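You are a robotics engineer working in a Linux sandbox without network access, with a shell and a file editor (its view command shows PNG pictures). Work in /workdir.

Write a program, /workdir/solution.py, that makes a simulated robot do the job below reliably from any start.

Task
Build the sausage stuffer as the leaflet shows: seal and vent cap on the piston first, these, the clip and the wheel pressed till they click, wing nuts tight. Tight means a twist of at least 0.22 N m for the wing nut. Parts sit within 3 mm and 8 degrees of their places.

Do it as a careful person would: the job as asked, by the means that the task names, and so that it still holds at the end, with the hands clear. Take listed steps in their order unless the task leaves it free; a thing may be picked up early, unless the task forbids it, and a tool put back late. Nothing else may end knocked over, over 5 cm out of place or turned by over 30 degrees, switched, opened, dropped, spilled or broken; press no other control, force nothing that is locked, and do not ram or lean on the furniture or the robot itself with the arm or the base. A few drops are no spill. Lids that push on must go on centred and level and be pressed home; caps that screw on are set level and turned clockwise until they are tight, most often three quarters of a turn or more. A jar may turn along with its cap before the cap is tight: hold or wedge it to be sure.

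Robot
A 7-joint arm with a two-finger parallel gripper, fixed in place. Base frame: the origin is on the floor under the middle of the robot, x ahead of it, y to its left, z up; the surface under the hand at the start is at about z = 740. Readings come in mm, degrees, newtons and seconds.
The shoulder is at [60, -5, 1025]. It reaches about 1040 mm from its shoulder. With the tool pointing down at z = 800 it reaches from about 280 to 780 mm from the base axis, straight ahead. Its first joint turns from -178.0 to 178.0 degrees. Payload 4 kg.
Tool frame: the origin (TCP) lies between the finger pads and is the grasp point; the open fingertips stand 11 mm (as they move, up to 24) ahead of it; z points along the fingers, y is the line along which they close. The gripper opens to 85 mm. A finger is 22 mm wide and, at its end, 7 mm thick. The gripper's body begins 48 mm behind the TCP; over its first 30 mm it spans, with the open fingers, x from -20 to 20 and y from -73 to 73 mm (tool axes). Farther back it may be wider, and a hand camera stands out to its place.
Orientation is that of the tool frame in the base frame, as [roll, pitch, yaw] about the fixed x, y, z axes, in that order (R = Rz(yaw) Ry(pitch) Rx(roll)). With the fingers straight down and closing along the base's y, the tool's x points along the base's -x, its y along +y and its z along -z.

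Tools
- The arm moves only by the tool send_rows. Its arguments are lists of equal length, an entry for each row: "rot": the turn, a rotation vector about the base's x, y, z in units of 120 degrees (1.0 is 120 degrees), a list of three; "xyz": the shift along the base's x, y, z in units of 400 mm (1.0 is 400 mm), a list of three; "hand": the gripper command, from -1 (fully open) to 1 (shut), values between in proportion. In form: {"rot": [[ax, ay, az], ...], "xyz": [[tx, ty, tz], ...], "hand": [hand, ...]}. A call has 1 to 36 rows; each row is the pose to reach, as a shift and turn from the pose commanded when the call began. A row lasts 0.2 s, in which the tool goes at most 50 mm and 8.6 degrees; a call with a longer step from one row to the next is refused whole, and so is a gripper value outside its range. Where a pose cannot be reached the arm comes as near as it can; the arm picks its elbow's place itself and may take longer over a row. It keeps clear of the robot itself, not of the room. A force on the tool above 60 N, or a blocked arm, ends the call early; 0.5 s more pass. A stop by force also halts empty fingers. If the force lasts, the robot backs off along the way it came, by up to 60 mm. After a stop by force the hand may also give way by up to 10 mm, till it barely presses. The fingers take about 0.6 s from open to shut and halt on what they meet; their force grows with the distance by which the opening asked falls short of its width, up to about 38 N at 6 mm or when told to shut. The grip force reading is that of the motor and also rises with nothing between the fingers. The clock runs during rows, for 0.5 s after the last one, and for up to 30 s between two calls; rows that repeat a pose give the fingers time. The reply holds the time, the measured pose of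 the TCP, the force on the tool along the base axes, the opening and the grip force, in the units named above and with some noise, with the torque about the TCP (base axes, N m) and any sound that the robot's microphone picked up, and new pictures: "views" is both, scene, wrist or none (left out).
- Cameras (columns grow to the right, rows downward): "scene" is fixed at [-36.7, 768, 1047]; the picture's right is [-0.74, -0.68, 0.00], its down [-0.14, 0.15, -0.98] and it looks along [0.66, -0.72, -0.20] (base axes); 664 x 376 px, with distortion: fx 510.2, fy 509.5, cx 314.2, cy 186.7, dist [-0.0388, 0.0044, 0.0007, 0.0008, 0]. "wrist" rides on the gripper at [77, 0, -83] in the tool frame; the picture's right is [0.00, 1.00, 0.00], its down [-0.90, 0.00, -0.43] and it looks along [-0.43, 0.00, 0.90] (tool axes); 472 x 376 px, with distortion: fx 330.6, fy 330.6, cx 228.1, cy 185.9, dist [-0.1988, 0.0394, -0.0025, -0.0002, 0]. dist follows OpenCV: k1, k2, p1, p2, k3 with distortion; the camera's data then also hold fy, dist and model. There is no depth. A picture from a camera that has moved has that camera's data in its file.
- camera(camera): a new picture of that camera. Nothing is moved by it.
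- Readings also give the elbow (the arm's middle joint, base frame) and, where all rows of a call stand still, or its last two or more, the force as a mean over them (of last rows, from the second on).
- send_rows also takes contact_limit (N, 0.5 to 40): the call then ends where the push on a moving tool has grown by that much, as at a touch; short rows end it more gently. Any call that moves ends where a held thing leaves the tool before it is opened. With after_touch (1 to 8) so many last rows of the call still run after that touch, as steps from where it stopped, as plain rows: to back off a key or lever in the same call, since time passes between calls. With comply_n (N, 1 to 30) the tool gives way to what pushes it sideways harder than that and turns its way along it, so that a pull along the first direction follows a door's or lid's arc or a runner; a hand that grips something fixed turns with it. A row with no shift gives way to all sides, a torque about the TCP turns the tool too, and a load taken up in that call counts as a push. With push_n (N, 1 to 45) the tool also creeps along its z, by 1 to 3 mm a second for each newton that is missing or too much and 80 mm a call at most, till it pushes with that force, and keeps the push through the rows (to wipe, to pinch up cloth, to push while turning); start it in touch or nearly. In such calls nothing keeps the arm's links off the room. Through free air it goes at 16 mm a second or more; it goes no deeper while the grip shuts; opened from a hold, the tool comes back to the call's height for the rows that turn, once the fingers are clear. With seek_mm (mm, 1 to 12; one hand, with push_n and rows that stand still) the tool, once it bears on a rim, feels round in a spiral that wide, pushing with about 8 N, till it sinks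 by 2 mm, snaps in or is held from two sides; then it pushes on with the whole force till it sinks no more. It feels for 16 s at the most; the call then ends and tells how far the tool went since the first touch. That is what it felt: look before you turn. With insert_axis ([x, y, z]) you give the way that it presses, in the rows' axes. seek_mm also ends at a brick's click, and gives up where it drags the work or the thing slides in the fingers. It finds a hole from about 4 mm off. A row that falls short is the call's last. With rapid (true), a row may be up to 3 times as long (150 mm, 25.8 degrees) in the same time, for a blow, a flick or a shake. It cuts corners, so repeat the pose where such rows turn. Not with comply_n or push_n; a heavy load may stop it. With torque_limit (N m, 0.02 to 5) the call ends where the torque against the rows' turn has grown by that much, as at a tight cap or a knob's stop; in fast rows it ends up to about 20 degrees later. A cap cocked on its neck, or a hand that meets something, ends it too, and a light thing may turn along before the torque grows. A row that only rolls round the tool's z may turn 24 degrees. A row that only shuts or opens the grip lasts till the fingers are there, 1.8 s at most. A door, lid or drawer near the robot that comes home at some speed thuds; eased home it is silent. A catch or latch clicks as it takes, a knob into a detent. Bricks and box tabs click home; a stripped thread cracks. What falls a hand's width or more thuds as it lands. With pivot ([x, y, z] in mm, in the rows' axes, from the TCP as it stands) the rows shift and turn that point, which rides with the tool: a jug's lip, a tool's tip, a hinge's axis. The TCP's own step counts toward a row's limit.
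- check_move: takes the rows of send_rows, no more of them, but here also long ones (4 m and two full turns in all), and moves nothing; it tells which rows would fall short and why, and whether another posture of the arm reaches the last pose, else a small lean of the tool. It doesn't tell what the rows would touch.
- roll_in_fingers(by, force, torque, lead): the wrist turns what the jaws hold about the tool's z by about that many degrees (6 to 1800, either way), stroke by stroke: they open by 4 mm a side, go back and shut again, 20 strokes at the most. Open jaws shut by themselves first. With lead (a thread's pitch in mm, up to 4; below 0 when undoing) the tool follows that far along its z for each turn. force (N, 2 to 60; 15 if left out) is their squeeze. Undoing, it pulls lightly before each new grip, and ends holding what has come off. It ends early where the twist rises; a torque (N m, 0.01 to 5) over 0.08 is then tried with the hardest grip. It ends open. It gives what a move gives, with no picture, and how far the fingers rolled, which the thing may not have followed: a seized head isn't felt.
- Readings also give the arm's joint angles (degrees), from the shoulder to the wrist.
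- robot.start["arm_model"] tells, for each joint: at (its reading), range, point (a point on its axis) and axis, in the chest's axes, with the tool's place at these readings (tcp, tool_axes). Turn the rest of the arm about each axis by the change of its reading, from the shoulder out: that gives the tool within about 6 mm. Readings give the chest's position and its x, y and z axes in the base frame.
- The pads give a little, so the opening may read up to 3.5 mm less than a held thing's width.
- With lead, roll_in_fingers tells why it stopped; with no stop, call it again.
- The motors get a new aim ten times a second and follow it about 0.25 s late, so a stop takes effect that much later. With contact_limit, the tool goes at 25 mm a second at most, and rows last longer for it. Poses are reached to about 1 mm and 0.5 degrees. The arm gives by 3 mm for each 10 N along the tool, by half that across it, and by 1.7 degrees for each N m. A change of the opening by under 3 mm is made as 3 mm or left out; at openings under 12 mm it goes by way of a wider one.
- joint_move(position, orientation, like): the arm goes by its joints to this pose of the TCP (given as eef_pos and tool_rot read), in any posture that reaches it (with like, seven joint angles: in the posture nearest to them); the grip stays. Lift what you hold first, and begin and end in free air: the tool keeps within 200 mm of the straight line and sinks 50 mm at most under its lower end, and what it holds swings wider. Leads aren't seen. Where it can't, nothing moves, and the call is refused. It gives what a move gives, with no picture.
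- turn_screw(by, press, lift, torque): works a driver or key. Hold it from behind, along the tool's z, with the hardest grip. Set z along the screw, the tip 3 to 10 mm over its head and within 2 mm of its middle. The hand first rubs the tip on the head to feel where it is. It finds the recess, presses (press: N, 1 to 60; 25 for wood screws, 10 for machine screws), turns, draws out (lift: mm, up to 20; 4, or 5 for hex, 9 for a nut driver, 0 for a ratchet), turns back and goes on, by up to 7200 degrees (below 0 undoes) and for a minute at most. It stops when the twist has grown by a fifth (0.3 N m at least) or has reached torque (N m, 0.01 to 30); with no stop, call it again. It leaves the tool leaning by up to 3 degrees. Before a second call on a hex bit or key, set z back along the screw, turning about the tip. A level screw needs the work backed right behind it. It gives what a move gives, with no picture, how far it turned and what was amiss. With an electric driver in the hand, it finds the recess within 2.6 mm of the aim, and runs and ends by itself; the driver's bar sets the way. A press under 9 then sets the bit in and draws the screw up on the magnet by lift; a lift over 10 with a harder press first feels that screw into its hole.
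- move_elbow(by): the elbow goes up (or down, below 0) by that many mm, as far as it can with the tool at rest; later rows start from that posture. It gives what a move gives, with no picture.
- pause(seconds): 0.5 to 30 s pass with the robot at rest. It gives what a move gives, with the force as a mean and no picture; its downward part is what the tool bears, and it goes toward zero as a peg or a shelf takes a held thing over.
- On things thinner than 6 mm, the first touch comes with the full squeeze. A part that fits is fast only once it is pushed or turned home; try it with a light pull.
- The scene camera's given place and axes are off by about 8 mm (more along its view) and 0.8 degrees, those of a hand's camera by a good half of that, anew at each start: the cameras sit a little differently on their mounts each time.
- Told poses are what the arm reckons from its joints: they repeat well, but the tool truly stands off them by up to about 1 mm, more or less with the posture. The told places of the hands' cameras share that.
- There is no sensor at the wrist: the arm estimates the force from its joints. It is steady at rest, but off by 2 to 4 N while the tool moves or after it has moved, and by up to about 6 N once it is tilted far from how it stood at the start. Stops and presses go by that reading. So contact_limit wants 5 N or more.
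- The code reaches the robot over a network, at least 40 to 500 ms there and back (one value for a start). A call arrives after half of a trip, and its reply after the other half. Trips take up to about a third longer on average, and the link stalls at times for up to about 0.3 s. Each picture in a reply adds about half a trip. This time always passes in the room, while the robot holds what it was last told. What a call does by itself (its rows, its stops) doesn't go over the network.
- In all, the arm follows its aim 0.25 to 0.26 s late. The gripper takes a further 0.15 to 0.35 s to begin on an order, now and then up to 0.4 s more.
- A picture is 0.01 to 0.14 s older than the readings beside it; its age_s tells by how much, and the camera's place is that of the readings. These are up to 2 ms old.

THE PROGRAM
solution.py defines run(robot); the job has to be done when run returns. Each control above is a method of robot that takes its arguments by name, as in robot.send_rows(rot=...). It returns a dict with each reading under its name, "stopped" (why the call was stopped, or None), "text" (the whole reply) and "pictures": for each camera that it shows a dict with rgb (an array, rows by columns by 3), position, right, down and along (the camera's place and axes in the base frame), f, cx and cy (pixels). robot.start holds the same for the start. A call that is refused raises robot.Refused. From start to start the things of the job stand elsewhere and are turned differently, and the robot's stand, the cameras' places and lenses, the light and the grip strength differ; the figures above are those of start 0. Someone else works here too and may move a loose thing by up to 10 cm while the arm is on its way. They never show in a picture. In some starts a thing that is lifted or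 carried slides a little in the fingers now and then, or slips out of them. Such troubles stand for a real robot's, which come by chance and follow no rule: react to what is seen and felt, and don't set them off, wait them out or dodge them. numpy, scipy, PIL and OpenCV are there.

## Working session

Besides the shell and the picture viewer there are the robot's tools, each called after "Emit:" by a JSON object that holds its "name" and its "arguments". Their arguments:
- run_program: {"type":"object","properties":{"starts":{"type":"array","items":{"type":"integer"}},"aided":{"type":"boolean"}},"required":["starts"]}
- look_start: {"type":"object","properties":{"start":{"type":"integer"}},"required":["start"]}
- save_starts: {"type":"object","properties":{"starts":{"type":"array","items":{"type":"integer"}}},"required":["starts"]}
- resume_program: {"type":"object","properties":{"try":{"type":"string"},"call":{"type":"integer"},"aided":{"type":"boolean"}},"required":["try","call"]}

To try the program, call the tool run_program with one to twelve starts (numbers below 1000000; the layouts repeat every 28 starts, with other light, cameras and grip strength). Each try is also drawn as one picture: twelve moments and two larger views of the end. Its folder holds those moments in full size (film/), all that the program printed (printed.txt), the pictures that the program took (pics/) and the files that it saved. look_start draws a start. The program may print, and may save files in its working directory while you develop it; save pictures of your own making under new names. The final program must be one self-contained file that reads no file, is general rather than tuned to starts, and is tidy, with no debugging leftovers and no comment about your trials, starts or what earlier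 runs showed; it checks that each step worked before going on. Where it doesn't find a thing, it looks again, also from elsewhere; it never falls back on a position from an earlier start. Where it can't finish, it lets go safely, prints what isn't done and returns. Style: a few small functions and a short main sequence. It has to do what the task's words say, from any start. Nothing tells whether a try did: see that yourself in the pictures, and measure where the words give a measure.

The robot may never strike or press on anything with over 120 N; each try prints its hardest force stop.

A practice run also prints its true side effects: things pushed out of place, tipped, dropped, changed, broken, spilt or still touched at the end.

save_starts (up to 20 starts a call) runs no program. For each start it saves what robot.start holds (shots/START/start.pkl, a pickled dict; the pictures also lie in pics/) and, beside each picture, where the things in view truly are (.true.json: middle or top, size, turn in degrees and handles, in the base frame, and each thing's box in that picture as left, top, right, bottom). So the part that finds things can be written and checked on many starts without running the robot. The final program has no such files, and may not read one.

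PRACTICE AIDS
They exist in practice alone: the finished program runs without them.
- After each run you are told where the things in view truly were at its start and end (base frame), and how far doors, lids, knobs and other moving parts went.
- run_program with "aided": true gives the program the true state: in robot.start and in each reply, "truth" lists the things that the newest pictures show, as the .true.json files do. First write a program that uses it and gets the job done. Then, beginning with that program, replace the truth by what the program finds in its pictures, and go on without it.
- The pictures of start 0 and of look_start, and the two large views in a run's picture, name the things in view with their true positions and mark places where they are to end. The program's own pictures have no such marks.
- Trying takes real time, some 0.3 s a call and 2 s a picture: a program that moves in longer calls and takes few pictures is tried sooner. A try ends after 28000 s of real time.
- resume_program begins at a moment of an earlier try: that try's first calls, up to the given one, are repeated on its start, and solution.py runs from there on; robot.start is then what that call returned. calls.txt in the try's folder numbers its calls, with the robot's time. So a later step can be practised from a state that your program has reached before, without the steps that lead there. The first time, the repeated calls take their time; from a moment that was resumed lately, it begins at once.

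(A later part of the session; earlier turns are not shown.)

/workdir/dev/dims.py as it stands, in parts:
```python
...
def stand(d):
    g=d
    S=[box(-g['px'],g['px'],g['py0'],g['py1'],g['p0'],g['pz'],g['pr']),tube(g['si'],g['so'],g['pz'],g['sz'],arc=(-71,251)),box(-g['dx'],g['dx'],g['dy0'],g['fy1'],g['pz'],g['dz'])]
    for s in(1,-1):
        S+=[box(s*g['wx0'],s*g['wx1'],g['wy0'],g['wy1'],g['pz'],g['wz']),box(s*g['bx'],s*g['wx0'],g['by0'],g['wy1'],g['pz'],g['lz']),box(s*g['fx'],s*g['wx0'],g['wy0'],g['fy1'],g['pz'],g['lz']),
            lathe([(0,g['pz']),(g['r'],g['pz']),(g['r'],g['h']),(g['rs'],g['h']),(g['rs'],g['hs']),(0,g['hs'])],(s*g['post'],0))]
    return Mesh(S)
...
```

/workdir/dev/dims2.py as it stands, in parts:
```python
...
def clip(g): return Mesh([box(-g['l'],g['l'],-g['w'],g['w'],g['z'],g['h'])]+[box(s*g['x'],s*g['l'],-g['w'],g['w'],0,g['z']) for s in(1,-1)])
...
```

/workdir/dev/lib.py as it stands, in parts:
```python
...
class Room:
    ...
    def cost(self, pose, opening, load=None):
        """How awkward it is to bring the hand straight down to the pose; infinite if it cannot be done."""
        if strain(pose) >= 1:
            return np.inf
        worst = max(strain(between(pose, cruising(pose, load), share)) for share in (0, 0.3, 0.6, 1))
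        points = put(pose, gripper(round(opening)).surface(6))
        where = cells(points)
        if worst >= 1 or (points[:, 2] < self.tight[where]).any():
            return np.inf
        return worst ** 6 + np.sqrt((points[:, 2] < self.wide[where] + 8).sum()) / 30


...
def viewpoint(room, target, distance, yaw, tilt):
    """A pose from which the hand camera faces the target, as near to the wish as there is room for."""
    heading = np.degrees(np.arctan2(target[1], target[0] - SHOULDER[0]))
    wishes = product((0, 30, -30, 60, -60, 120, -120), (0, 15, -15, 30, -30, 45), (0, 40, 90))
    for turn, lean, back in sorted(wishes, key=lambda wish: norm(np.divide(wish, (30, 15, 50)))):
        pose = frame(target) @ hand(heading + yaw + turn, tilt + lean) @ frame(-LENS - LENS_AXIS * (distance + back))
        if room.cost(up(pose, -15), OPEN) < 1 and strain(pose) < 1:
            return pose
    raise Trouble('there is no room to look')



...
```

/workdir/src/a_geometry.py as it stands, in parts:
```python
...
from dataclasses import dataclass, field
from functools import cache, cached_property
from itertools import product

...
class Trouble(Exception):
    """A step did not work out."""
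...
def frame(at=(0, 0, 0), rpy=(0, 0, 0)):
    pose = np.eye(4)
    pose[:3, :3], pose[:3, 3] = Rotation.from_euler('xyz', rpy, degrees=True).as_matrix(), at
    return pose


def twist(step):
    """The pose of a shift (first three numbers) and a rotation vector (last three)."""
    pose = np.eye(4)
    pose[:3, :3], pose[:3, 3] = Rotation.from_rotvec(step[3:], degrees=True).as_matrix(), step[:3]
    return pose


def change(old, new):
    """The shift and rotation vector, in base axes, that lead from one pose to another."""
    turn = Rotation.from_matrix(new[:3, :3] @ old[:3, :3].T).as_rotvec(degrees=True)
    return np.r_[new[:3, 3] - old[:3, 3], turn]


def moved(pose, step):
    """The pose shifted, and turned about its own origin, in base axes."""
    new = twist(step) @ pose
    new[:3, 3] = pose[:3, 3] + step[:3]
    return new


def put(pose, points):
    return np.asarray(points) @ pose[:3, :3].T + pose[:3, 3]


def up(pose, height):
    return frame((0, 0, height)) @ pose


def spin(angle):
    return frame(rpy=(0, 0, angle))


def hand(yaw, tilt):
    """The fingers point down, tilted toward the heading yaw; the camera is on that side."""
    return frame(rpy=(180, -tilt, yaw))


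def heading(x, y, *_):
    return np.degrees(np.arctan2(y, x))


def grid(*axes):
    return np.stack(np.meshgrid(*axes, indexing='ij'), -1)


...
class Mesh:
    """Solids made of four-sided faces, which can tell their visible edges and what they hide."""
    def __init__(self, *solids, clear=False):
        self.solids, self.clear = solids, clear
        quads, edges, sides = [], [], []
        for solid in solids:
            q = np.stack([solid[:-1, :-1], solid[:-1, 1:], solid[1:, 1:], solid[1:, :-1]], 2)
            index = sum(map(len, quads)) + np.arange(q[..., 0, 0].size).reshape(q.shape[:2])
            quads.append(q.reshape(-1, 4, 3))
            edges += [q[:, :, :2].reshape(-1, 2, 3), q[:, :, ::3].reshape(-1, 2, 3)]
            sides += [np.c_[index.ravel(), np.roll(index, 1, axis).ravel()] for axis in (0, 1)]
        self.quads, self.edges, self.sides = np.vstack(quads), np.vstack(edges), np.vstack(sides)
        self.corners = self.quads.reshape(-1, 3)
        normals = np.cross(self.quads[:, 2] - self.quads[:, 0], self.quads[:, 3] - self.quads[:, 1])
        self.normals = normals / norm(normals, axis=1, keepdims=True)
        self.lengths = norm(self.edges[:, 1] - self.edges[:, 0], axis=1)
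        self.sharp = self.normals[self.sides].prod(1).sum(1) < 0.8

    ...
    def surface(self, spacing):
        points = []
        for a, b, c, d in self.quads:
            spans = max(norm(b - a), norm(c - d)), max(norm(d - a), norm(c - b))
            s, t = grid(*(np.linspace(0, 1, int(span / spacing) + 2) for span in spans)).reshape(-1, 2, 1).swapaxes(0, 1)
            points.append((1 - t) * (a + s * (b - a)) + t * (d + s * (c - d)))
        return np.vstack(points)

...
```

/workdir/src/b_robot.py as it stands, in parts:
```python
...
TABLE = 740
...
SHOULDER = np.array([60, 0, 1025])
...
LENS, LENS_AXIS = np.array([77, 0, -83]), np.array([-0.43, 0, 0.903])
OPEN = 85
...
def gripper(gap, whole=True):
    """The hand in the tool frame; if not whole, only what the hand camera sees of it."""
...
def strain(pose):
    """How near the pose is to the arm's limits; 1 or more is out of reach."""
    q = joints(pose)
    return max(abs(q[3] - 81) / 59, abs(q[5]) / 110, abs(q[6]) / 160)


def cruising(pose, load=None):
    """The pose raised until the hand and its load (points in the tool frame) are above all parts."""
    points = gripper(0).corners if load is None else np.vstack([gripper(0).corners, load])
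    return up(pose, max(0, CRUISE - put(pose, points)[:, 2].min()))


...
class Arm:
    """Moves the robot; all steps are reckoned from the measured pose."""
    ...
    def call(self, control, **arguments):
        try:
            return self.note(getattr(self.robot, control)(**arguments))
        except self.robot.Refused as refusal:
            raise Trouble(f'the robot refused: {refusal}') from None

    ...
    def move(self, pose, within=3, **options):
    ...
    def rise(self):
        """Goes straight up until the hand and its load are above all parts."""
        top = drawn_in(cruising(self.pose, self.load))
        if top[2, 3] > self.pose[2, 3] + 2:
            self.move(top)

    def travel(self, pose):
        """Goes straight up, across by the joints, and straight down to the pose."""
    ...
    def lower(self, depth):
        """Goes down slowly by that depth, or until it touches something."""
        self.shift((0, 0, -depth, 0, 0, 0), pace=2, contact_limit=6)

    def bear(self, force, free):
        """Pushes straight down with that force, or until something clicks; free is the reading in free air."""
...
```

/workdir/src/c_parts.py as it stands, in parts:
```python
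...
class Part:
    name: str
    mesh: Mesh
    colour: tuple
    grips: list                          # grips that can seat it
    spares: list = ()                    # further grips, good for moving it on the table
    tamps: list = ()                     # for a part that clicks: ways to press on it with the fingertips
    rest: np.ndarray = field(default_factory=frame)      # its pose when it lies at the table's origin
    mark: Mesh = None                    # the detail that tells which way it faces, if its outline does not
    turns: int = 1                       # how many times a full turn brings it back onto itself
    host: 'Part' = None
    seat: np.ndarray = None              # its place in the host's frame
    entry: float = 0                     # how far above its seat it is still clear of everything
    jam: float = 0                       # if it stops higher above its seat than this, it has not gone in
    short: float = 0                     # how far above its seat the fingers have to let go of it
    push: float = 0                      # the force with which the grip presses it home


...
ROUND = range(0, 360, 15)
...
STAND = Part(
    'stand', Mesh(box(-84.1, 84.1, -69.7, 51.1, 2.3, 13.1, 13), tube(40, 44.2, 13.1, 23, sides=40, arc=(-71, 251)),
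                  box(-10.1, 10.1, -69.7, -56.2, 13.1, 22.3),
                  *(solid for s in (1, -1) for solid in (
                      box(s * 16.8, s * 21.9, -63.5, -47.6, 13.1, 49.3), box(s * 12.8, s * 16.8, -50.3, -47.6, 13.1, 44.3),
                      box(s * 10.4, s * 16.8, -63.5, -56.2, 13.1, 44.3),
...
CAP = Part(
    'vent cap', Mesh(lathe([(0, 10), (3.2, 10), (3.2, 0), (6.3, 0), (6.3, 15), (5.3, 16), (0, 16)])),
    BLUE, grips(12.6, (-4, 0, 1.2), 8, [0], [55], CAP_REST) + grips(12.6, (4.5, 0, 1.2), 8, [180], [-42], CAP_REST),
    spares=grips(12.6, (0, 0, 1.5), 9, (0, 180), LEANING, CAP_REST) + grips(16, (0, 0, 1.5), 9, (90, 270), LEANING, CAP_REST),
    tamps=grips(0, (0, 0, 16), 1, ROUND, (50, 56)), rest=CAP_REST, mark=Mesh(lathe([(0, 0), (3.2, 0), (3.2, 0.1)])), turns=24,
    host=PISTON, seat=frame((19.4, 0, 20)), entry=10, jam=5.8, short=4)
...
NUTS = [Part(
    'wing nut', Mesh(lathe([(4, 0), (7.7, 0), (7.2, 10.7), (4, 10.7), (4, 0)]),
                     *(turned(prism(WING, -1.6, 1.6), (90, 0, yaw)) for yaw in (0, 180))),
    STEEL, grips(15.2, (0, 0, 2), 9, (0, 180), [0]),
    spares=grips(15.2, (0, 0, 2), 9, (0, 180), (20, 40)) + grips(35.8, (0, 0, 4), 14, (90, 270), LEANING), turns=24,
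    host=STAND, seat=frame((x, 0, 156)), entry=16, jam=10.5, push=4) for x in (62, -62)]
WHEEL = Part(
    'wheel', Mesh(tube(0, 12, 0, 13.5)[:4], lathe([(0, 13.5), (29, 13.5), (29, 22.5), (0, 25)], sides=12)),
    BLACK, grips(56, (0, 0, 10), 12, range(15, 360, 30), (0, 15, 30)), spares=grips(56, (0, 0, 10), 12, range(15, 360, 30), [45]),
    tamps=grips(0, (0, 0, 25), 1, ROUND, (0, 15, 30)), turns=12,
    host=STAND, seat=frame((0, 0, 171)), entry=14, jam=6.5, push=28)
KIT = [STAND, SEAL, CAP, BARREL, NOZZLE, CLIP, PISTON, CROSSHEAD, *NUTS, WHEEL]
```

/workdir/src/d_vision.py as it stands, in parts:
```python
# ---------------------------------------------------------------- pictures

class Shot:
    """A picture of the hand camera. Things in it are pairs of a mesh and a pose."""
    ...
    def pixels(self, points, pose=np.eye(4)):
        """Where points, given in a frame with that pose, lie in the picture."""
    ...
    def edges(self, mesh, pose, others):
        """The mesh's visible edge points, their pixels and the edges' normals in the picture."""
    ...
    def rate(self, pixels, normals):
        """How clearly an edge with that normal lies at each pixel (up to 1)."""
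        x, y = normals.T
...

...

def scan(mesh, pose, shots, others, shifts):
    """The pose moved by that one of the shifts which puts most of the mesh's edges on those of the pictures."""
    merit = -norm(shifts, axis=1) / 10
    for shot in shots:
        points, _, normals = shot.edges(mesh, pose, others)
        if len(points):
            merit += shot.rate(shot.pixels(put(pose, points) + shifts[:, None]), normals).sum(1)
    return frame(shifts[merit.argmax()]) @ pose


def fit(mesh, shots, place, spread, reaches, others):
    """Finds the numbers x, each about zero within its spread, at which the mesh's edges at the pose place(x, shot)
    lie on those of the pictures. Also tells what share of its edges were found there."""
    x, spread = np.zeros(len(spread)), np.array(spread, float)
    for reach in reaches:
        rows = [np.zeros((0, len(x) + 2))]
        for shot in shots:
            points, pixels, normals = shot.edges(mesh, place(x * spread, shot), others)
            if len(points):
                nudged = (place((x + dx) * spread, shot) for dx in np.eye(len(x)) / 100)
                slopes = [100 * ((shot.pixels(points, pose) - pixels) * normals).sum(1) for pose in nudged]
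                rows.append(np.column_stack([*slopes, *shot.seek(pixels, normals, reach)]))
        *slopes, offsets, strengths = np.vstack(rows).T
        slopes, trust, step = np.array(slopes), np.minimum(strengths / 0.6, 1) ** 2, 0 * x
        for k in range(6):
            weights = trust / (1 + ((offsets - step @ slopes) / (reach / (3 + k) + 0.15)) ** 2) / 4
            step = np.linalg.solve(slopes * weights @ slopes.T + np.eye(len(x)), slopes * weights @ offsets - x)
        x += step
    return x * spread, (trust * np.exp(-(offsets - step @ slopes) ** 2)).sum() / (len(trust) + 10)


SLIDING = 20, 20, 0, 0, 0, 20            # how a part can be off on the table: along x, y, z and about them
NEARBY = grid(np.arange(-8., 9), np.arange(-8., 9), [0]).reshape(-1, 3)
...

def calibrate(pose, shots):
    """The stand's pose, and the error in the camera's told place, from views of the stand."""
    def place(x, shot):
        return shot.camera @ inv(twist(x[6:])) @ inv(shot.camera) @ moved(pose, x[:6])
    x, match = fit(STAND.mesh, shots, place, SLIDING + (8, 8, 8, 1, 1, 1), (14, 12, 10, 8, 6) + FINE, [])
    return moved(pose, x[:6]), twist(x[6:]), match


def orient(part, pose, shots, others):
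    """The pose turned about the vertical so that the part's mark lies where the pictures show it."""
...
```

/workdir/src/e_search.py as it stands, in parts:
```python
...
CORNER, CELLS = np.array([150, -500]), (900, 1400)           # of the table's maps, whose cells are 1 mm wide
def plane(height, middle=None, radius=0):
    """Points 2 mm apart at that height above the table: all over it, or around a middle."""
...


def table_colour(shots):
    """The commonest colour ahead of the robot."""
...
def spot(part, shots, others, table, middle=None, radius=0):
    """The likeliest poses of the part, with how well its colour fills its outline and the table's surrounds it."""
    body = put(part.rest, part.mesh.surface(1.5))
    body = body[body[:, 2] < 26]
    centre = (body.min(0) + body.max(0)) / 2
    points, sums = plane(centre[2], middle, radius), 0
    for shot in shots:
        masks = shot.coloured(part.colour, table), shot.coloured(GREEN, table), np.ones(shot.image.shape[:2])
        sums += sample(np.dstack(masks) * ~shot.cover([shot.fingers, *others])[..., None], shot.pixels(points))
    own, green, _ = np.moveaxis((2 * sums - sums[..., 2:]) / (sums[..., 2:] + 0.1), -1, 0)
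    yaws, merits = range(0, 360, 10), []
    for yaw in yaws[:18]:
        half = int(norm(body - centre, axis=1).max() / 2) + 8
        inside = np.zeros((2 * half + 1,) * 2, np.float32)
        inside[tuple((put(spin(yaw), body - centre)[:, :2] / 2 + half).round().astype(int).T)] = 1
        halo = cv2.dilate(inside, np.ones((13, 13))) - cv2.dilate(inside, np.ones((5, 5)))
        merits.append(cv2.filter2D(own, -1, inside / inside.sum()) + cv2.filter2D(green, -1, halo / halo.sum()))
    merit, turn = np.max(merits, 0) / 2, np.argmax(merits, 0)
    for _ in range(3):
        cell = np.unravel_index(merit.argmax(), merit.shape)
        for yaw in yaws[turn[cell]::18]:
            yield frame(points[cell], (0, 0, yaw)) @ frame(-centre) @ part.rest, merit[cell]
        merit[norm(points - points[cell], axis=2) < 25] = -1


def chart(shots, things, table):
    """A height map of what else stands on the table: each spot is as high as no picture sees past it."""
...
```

```bash
cd /workdir; python3 - <<'E'
p='src/d_vision.py'; s=open(p).read()
a=s.index("def scan("); b=s.index("def fit(")
s=s[:a]+'''def scan(mesh, pose, shots, others, shifts):
    """Which of the shifts puts most of the mesh's edges on those of the pictures."""
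    merit = -norm(shifts, axis=1) / 10
    for shot in shots:
        points, _, normals = shot.edges(mesh, pose, others)
        if len(points):
            merit += shot.rate(shot.pixels(put(pose, points) + shifts[:, None]), normals).sum(1)
    return merit.argmax()


'''+s[b:]
s=s.replace('''def fit(mesh, shots, place, spread, reaches, others):''','''def fit(mesh, shots, others, place, spread, start, reaches):''')
s=s.replace('''    x, spread = np.zeros(len(spread)), np.array(spread, float)
''','''    x = np.divide(start, np.maximum(spread, 1e-6))
''')
a=s.index("SLIDING = "); b=s.index("def calibrate(")
s=s[:a]+'''SLIDING = 20, 20, 0, 0, 0, 20            # how far a part can be off on the table: along x, y, z and about them
SLIPPING = 2.5, 0.3, 2.5, 1, 4, 1        # the same in the fingers, in the tool's axes
FINE = 4, 3, 2, 2


def align(mesh, pose, shots, others, spread=SLIDING, axes=None):
    """The pose near the given one that the pictures show, and how well they show it (0 to 1)."""
    axes = frame(pose[:3, 3]) if axes is None else axes

    def place(x, shot=None):
        return axes @ twist(x) @ inv(axes) @ pose
    shifts = grid(*(np.arange(-8, 9) if s > 2 else [0] for s in spread[:3])).reshape(-1, 3)
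    shift = shifts[scan(mesh, pose, shots, others, shifts @ axes[:3, :3].T)]
    x, match = fit(mesh, shots, others, place, spread, (*shift, 0, 0, 0), FINE)
    return place(x), match


'''+s[b:]
s=s.replace("fit(STAND.mesh, shots, place, SLIDING + (8, 8, 8, 1, 1, 1), (14, 12, 10, 8, 6) + FINE, [])","fit(STAND.mesh, shots, [], place, SLIDING + (8, 8, 8, 1, 1, 1), np.zeros(12), (14, 12, 10, 8, 6) + FINE)")
open(p,'w').write(s)
p='src/e_search.py'; s=open(p).read()
s=s.replace("for yaw in yaws[:18]:","for yaw in yaws:").replace("for yaw in yaws[turn[cell]::18]:","for yaw in yaws[turn[cell]], yaws[turn[cell] - 18]:")
open(p,'w').write(s)
p='src/c_parts.py'; s=open(p).read()
s=s.replace("    entry: float = 0                     # how far above its seat it is still clear of everything\n","    hovers: tuple = ()                   # the heights above its seat at which it is lined up\n")
for a,b in ((112,'(122,)'),(160,'(170, 25)'),(10,'(24, 13)'),(40,'(50,)'),(36,'(46,)'),(15,'(25,)'),(42,'(52,)'),(16,'(26,)'),(14,'(24,)')):
    assert 'entry=%d,'%a in s; s=s.replace('entry=%d,'%a,'hovers=%s,'%b)
s=s.replace('''*NUTS, WHEEL]

''','''*NUTS, WHEEL]


@cache
def joined(part, fitted):
    """The part's mesh with those of the fitted parts that sit on it."""
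    riders = [put(rider.seat, solid) for rider in fitted if rider.host is part for solid in joined(rider, fitted).solids]
    return Mesh(*part.mesh.solids, *riders) if riders else part.mesh

''')
open(p,'w').write(s)
E
cat > src/f_plan.py <<'E'
# ---------------------------------------------------------------- room to move

BLOCKED = 100                            # the cost of each loose part that is in the way
SLACK = 16                               # how much wider than a part the fingers come down on it


def cells(points):
    return tuple(np.clip((points[:, :2] - CORNER).round().astype(int), 0, np.subtract(CELLS, 1)).T)


class Room:
    """Height maps of the table with things on it, one with a tight margin and one with a wide one."""

    def __init__(self, clutter, things, movable):
        heights, owners = clutter.copy(), np.uint8(clutter > TABLE) * 255
        for part, (mesh, pose) in things.items():
            points = put(pose, mesh.surface(1.5))
            np.maximum.at(heights, cells(points), np.float32(points[:, 2]))
            owners[cells(points)] = KIT.index(part) if part in movable else 255
        margin = cv2.getStructuringElement(cv2.MORPH_ELLIPSE, (7, 7))
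        self.tight, self.owners = cv2.dilate(heights, margin), cv2.dilate(owners, margin)
        self.wide, self.known = cv2.dilate(heights, np.ones((25, 25))), {}

    def hits(self, points):
        """The movable parts that lie at or above the points; None stands for anything else."""
        owners = self.owners[cells(points)][points[:, 2] < self.tight[cells(points)]]
        return [KIT[k] if 0 < k < len(KIT) else None for k in np.unique(owners)]

    def cost(self, pose, opening, load=None):
        """How awkward it is to bring the hand straight down to the pose; infinite if it cannot be done."""
        key = opening, (pose.round(2) + 0).tobytes()
        if key not in self.known:
            self.known[key] = np.inf
            if (worst := strain(pose)) < 1 and (worst := max(worst, strain(cruising(pose, load)))) < 1:
                points = reach_of(pose, opening)
                if None not in (hits := self.hits(points)):
                    near = (points[:, 2] < self.wide[cells(points)] + 8).sum()
                    self.known[key] = worst ** 6 + np.sqrt(near) / 30 + BLOCKED * len(hits)
        return self.known[key]

    def gripping(self, part, pose, grips, slack=SLACK):
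        """The cost of each grip on the part at that pose."""
        return np.array([grip.cost + self.cost(pose @ grip.pose, grip.width + slack, put(inv(grip.pose), part.mesh.bounds))
                         for grip in grips])

    def seating(self, part, host):
        """The cost of each way round (rows) and grip (columns) of seating the part on its host at that pose."""
        return np.array([self.gripping(part, up(host, part.short) @ seat, part.grips, 10) for seat in seats(part)])

    def spots(self, part, shunned):
        """Free places for the part, the best first, away from the shunned point."""
        points = plane(0)[::8, ::8].reshape(-1, 3)
        clearance = cv2.distanceTransform(np.uint8(self.tight == TABLE), cv2.DIST_L2, 5)[cells(points)]
        slack = np.minimum(clearance, norm(points - shunned, axis=1) - 110)
        slack -= norm(put(part.rest, part.mesh.corners)[:, :2], axis=1).max()
        merit = np.minimum(slack, 45) - abs(norm((points - SHOULDER)[:, :2], axis=1) - 530) / 5
        merit[slack < 8] = -np.inf
        while np.isfinite(merit.max()):
            yield (point := points[merit.argmax()])
            merit[norm(points - point, axis=1) < 45] = -np.inf


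def reach_of(pose, opening):
    """Points all over the hand at that pose."""
    return put(pose, gripper(round(min(opening, OPEN))).surface(6))


def seats(part):
    return [part.seat @ spin(360 * k / part.turns) for k in range(part.turns)]


def viewpoint(room, target, distance, yaw, tilt):
    """A pose from which the hand camera faces the target, as near to the wish as there is room for."""
    wishes = product((0, 30, -30, 60, -60, 120, -120), (0, 15, -15, 30, -30, 45, 60), (0, 40, 90))
    for turn, lean, back in sorted(wishes, key=lambda wish: norm(np.divide(wish, (30, 15, 50)))):
        pose = frame(target) @ hand(heading(*target - SHOULDER) + yaw + turn, tilt + lean) @ frame(-LENS - LENS_AXIS * (distance + back))
        if room.cost(up(pose, -15), OPEN) < 1 and strain(pose) < 1:
            return pose
    raise Trouble('there is no room to look')


def within_reach(stand):
    """The stand's pose, drawn toward the robot until the hand can work straight down on it."""
    offsets = (put(stand, [(0, 0, 0), (62, 0, 0), (-62, 0, 0)]) - SHOULDER) * (1, 1, 0)
    excess = (norm(offsets, axis=1) - (635, 665, 665)).max()
    return frame(-offsets[0] / norm(offsets[0]) * (excess + 5)) @ stand if excess > 0 else stand


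E
python3 - <<'E'
p='/workdir/src/a_geometry.py'; s=open(p).read()
s=s.replace('''        self.corners = self.quads.reshape(-1, 3)
''','''        self.corners = self.quads.reshape(-1, 3)
        self.bounds = grid(*zip(self.corners.min(0), self.corners.max(0))).reshape(-1, 3)
''')
open(p,'w').write(s)
E
cat > src/g_bench.py <<'E'
# ---------------------------------------------------------------- keeping track of the parts

FAN = [(460, -15), (460, 10), (460, 35), (460, 58), (700, 50), (700, 33), (700, 16), (700, -1), (700, -18)]
STAND_VIEWS = [(290, 90, 20), (290, 0, 0), (250, 0, 55), (250, -60, 45), (290, -90, 20)]
SEEN = 0.22                              # the least match at which a part counts as seen


class Scene:
    """What the hand camera has shown of the table."""

    def __init__(self, arm):
        self.arm, self.mount, self.table = arm, np.eye(4), None
        self.clutter = np.full(CELLS, TABLE, np.float32)
        self.poses, self.fitted = {}, ()                     # of the loose parts; the parts that sit on their hosts

    def mesh(self, part):
        return joined(part, self.fitted)

    def things(self, *left_out):
        return {part: (self.mesh(part), pose) for part, pose in self.poses.items() if part not in left_out}

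    def room(self, *left_out, fixed=()):
        return Room(self.clutter, self.things(*left_out), set(KIT) - {STAND, *fixed})

    def shoot(self):
        self.arm.call('camera', camera='wrist')
        shot = Shot(self.arm.reply['pictures']['wrist'], self.arm.pose, self.arm.gap)
        shot.camera = shot.camera @ self.mount
        return shot

    def look(self, target, distance, yaw, tilt):
        self.arm.rise()
        self.arm.grip(OPEN)
        self.arm.travel(viewpoint(self.room(), target, distance, yaw, tilt))
        return self.shoot()

    def sweep(self, offset):
        """Pictures from high above, all over the table."""
        self.arm.rise()
        self.arm.grip(OPEN)
        shots = []
        for radius, angle in FAN:
            below = frame((*SHOULDER[:2], TABLE), (0, 0, angle + offset)) @ frame((radius, 0, 0))
            self.arm.travel(below @ hand(0, 25) @ frame(-LENS - LENS_AXIS * 430))
            shots.append(self.shoot())
        return shots

    def adjust(self, shots):
        """Corrects the camera's place, in these and all later pictures, by what they show of the stand."""
        self.poses[STAND], error, match = calibrate(self.poses[STAND], shots)
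        if match < 0.4:
            raise Trouble('the stand is not seen clearly')
        self.mount = self.mount @ error
        for shot in shots:
            shot.camera = shot.camera @ error

    def begin(self, attempt):
        """Finds the stand, sets the camera right by it, and finds the other parts."""
        shots = self.sweep(4 * attempt)
        self.table, self.poses = table_colour(shots), {}
        self.poses[STAND] = max((calibrate(pose, shots) for pose, _ in islice(spot(STAND, shots, [], self.table), 2)),
                                key=lambda found: found[2])[0]
        self.adjust(shots)
        self.survey(shots)
        self.adjust(shots + [self.look(put(self.poses[STAND], (0, -10, 60)), *view) for view in STAND_VIEWS])

    def survey(self, shots):
        """Finds the loose parts anew, and what else is on the table."""
        self.poses = {STAND: self.poses[STAND]}
        for part in KIT:
            if part not in self.fitted:
                self.locate(part, shots, self.poses[STAND][:3, 3], 520)
        self.clutter = chart(shots, self.things().values(), self.table)

    def locate(self, part, shots, middle, radius):
        """Searches the pictures for the part, around the middle; tells whether it is there."""
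        others, found = self.things(part).values(), []
        for pose, fill in spot(part, shots, others, self.table, middle, radius):
            if fill > 0.15:
                pose, match = align(self.mesh(part), pose, shots, others)
                found += [(fill + match, pose)] * bool(match > SEEN)
        if found:
            self.poses[part] = max(found, key=lambda entry: entry[0])[1]
        return bool(found)

    def refine(self, part, shots, spread=SLIDING):
        pose, match = align(self.mesh(part), self.poses[part], shots, self.things(part).values(), spread)
        if match < SEEN:
            raise Trouble(f'the {part.name} is not where it was')
        self.poses[part] = pose

    def glimpse(self, part):
        """A close picture of the part, if it is still at or near its last known place."""
        for distance in (230, 400) * (part in self.poses):
            middle = put(self.poses[part], part.mesh.corners.mean(0))
            shot = self.look(middle, distance, 0, 30)
            if self.locate(part, [shot], middle, 130):
                return shot

    def find(self, part):
        """Takes a close look at the part, searching the table for it if need be."""
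        if not (shot := self.glimpse(part)):
            self.survey(self.sweep(np.random.uniform(-8, 8)))
            if not (shot := self.glimpse(part)):
                raise Trouble(f'the {part.name} is nowhere to be seen')
        if part.mark:
            middle = put(self.poses[part], (0, 0, 8))
            yaw = (heading(*self.poses[part][:, 2]) - heading(*middle - SHOULDER) + 90) % 180 - 90 if part is CAP else 0
            shots = [shot] + [self.look(middle, 180 if part is CAP else 250, yaw, tilt) for tilt in (-10, 60)]
            self.refine(part, shots)
            self.poses[part] = orient(part, self.poses[part], shots, self.things(part).values())
            self.refine(part, shots, (2, 2, 0, 0, 0, 2))


# ---------------------------------------------------------------- handling the parts

NUDGES = [(0, 0, 0), (0, 0, 0), (1.2, 0, 0), (-1.2, 0, 0), (0, 1.2, 0), (0, -1.2, 0)]
TIGHT = 0.36                             # N m: what the task asks for, and a margin for the noise of the reading


class Fitter:
    """Carries the parts to their seats and fastens them."""

    def __init__(self, robot):
        self.arm = Arm(robot)
        self.scene = Scene(self.arm)
        self.poses = lambda part: self.scene.poses[part]
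        self.part = self.held = self.origin = None           # the part in hand, its pose there, and where it was taken

    def take(self, part, grip):
        arm, scene = self.arm, self.scene
        arm.rise()
        arm.grip(grip.width + SLACK)
        arm.travel(up(scene.poses[part] @ grip.pose, 50))
        scene.refine(part, [scene.shoot()], (20, 20, 0, 0, 0, 2 if part.mark else 10))
        goal = scene.poses[part] @ grip.pose
        arm.move(up(goal, 12), contact_limit=12)
        arm.move(goal, within=0.6, contact_limit=10)
        arm.grip(grip.width - 8)
        if abs(arm.gap - grip.width) > 3.5:
            raise Trouble(f'the fingers missed the {part.name}')

    def pick(self, part, grip):
        self.take(part, grip)
        self.part, self.held, self.origin = part, inv(grip.pose), self.scene.poses.pop(part)
        self.arm.load = put(self.held, part.mesh.bounds)
        self.scene.last[part] = self.origin
        self.arm.move(up(self.arm.pose, 20))

    def sight(self, shot):
        """Measures how the part sits in the fingers, and returns it as a thing."""
        mesh = self.scene.mesh(self.part)
        pose, match = align(mesh, shot.tool @ self.held, [shot], [], SLIPPING, shot.tool)
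        if match < SEEN:
            raise Trouble(f'the {self.part.name} has shifted in the fingers')
        self.held = inv(shot.tool) @ pose
        return mesh, pose
E
echo
```

```text
(no output)
```

```bash
cd /workdir; python3 - <<'E'
p='src/g_bench.py'; s=open(p).read()
a=s.index("# ---------------------------------------------------------------- handling the parts")
open(p,'w').write(s[:a])
p='src/a_geometry.py'; s=open(p).read()
s=s.replace("from itertools import product","from itertools import islice, product").replace("import cache, cached_property","import cache, cached_property, partial")
open(p,'w').write(s)
E
mv src/g_bench.py src/g_scene.py
cat > src/h_fitter.py <<'E'
# ---------------------------------------------------------------- handling the parts

NUDGES = [(0, 0, 0), (0, 0, 0), (1.2, 0, 0), (-1.2, 0, 0), (0, 1.2, 0), (0, -1.2, 0)]
TIGHT = 0.36                             # N m: what the task asks for, and a margin for the noise of the reading


class Fitter:
    """Carries the parts to their seats and fastens them."""

    def __init__(self, robot):
        self.arm = Arm(robot)
        self.scene = Scene(self.arm)
        self.part = self.held = self.origin = None           # the part in hand, its pose there, and where it was taken
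        self.clicked = set()

    def take(self, part, grip):
        """Shuts the fingers on the part."""
        arm, scene = self.arm, self.scene
        arm.rise()
        arm.grip(grip.width + SLACK)
        arm.travel(up(scene.poses[part] @ grip.pose, 50))
        scene.refine(part, [scene.shoot()], (20, 20, 0, 0, 0, 1 if part.mark else 10))
        goal = scene.poses[part] @ grip.pose
        arm.move(up(goal, 12), contact_limit=12)
        arm.move(goal, within=0.6, contact_limit=10)
        arm.grip(grip.width - 8)
        if abs(arm.gap - grip.width) > 3.5:
            raise Trouble(f'the fingers missed the {part.name}')

    def pick(self, part, grip):
        self.take(part, grip)
        self.part, self.held, self.origin = part, inv(grip.pose), self.scene.poses[part]
        self.arm.load = put(self.held, part.mesh.bounds)

    def sight(self):
        """Measures how the part sits in the fingers, and returns the picture."""
        shot = self.scene.shoot()
        pose, match = align(self.scene.mesh(self.part), shot.tool @ self.held, [shot], [], SLIPPING, shot.tool)
        if match < SEEN:
            raise Trouble(f'the {self.part.name} has shifted in the fingers')
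        self.scene.poses[self.part], self.held = pose, inv(shot.tool) @ pose
        return shot

    def release(self):
        self.part = self.arm.load = None
        self.arm.grip(self.arm.gap + 10)
        self.arm.move(up(self.arm.pose, 50))

    def set_down(self, pose):
        self.arm.travel(up(pose @ inv(self.held), 14))
        self.arm.lower(17)
        self.arm.shift((0, 0, 0.7, 0, 0, 0))
        self.scene.poses[self.part] = pose
        self.release()

    def recover(self):
        """Puts back what the hand holds, or notes where it fell, and gets clear."""
        if self.arm.load is not None:
            self.set_down(self.origin)
        elif self.part:
            self.scene.poses[self.part] = frame((*self.arm.pose[:2, 3], TABLE)) @ self.part.rest
            self.part = None
        else:
            self.arm.grip(self.arm.gap + 10)
        self.arm.rise()

    def shelve(self, part, use=None, waiting=()):
        """Moves the part to a free place, lying so that use(room, pose) is low; or else what keeps the hand from it."""
        room, grips = self.scene.room(part, fixed=waiting), [*part.grips, *part.spares]
        costs = room.gripping(part, self.scene.poses[part], grips)
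        if costs.min() >= BLOCKED:
            grip = cheapest(grips, costs, f'the {part.name} cannot be gripped')
            return self.clear(room.hits(reach_of(self.scene.poses[part] @ grip.pose, grip.width + SLACK)), *waiting, part)
        grips, costs = zip(*((grip, cost) for grip, cost in zip(grips, costs) if cost < BLOCKED))
        use = use or (lambda room, pose: room.gripping(part, pose, part.grips).min())
        options = []
        for point in islice(room.spots(part, put(within_reach(self.scene.poses[STAND]), (0, -25, 0))), 10):
            for pose in (frame(point, (0, 0, yaw)) @ part.rest for yaw in ROUND):
                if (later := use(room, pose)) < BLOCKED:
                    totals = 2 * later + room.gripping(part, pose, grips) + costs
                    options += [(totals.min(), pose, grips[totals.argmin()])] * bool(totals.min() < BLOCKED)
            if any(option[0] < 5 for option in options):
                break
        _, pose, grip = cheapest(options, [option[0] for option in options], f'there is no place for the {part.name}')
        self.pick(part, grip)
        self.set_down(pose)

    def clear(self, blockers, *waiting):
        """Moves the first of these parts out of the way."""
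        self.scene.find(blockers[0])
        self.shelve(blockers[0], waiting=waiting)

    def draw_stand(self, attempt):
        """Slides the stand toward the robot if the hand cannot work straight down on it."""
        scene, grips = self.scene, STAND.grips
        if attempt:
            scene.find(STAND)
        for _ in range(8):
            start, room = scene.poses[STAND], scene.room(STAND)
            step = change(start, within_reach(start))
            if not step.any():
                return
            end = moved(start, step)
            costs = [scene.room().gripping(STAND, start, [grip])[0] + room.gripping(STAND, end, [grip])[0] for grip in grips]
            grip = cheapest(grips, costs, 'the stand cannot be gripped')
            way = [moved(start, step * share) for share in np.linspace(0, 1 + 10 / norm(step), 8)]
            swept = [put(pose, STAND.mesh.surface(3)) for pose in way] + [reach_of(pose @ grip.pose, grip.width + SLACK) for pose in way]
            if blockers := [part for part in room.hits(np.vstack(swept)) if part]:
                self.clear(blockers)
                continue
            self.take(STAND, grip)
            self.arm.move(moved(self.arm.pose, step), pace=5)
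            self.release()
            scene.poses[STAND] = end
            scene.find(STAND)
        raise Trouble('the stand is still out of reach')

    def fetch(self, part):
        """Picks the part up with a grip that can seat it, making room first if need be; returns its seat."""
        scene, host = self.scene, part.host
        for _ in range(7):
            if host is not STAND:
                scene.find(host)
            scene.find(part)
            room = scene.room(part, fixed=[host])
            seating = room.seating(part, scene.poses[host])
            costs = seating + room.gripping(part, scene.poses[part], part.grips)
            if costs.min() < BLOCKED:
                way, grip = np.unravel_index(costs.argmin(), costs.shape)
                self.pick(part, part.grips[grip])
                return seats(part)[way]
            if seating.min() < BLOCKED:
                self.shelve(part, lambda room, pose: (seating + room.gripping(part, pose, part.grips)).min())
            elif host is not STAND:
                self.shelve(host, lambda room, pose: room.bearing(host, scene.mesh(host), pose).seating(part, pose).min())
            else:
                seat, grip = cheapest(list(product(seats(part), part.grips)), seating.ravel(), 'its seat is out of reach')
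                self.clear(room.hits(reach_of(up(scene.poses[host], part.short) @ seat @ grip.pose, grip.width + 10)))
        raise Trouble('there is no room to take it')

    def insert(self, part, seat):
        """Lines the held part up over its seat and lowers it in; returns the force reading in free air."""
        arm, scene = self.arm, self.scene

        def goal(height):
            return up(scene.poses[part.host] @ seat @ inv(self.held), height)
        arm.travel(goal(part.hovers[0]))
        for attempt, nudge in enumerate(NUDGES):
            for height in part.hovers[-1 if attempt else 0:]:
                arm.move(goal(height))
                scene.refine(part.host, [self.sight()], (3, 3, 0, 0, 0, 0.5))
            arm.move(frame(nudge) @ goal(height), within=0.4)
            free = arm.force
            arm.lower(height - part.short + 5)
            arm.bear(min(part.push, 8) or 3, free)
            if change(goal(0), arm.pose)[2] < part.jam:
                return free
            arm.move(up(arm.pose, 8))
        raise Trouble('it does not go in')

    def fit(self, part, attempt):
        """Brings the part to its seat and lets go of it there."""
        arm, scene = self.arm, self.scene
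        if attempt and part.host is STAND:
            scene.find(STAND)
        seat, clicks = self.fetch(part), arm.clicks
        free = self.insert(part, seat)
        arm.load = None
        if part.push and arm.clicks == clicks:
            arm.bear(part.push, free)
        if part.short:
            arm.move(up(arm.pose, 1.5), within=1)
        else:
            arm.bear(1, free)
        self.release()
        if arm.clicks > clicks:
            self.clicked.add(part)
        scene.confirm(part, seat)

    def tamp(self, part, attempt):
        """Presses on the seated part with the fingertips, unless it has clicked home."""
        arm, scene, host = self.arm, self.scene, part.host
        if part in self.clicked:
            return
        if attempt:
            scene.find(host)
        costs = scene.room(fixed=KIT).gripping(part, up(scene.poses[host] @ part.seat, 4), part.tamps, 0)
        press = cheapest(part.tamps, costs, 'there is no room to press it')

        def goal(height):
            return up(scene.poses[host] @ part.seat @ press.pose, height)
        arm.rise()
        arm.grip(press.width)
        arm.travel(goal(35))
        scene.refine(host, [scene.shoot()], (3, 3, 0, 0, 0, 0.5))
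        arm.move(goal(9), within=0.5)
        free, clicks = arm.force, arm.clicks
        arm.lower(13)
        arm.bear(34, free)
        arm.move(goal(35))
        if arm.clicks == clicks:
            raise Trouble('it has not clicked')
        self.clicked.add(part)

    def tighten(self, nut, attempt):
        """Turns the nut down its stud, half a turn at a stroke, until it is tight."""
        arm, scene = self.arm, self.scene
        grip = up(scene.poses[STAND] @ self.nut_seat @ nut.grips[0].pose, 1)
        ...
E
echo
```

```text
(no output)
```

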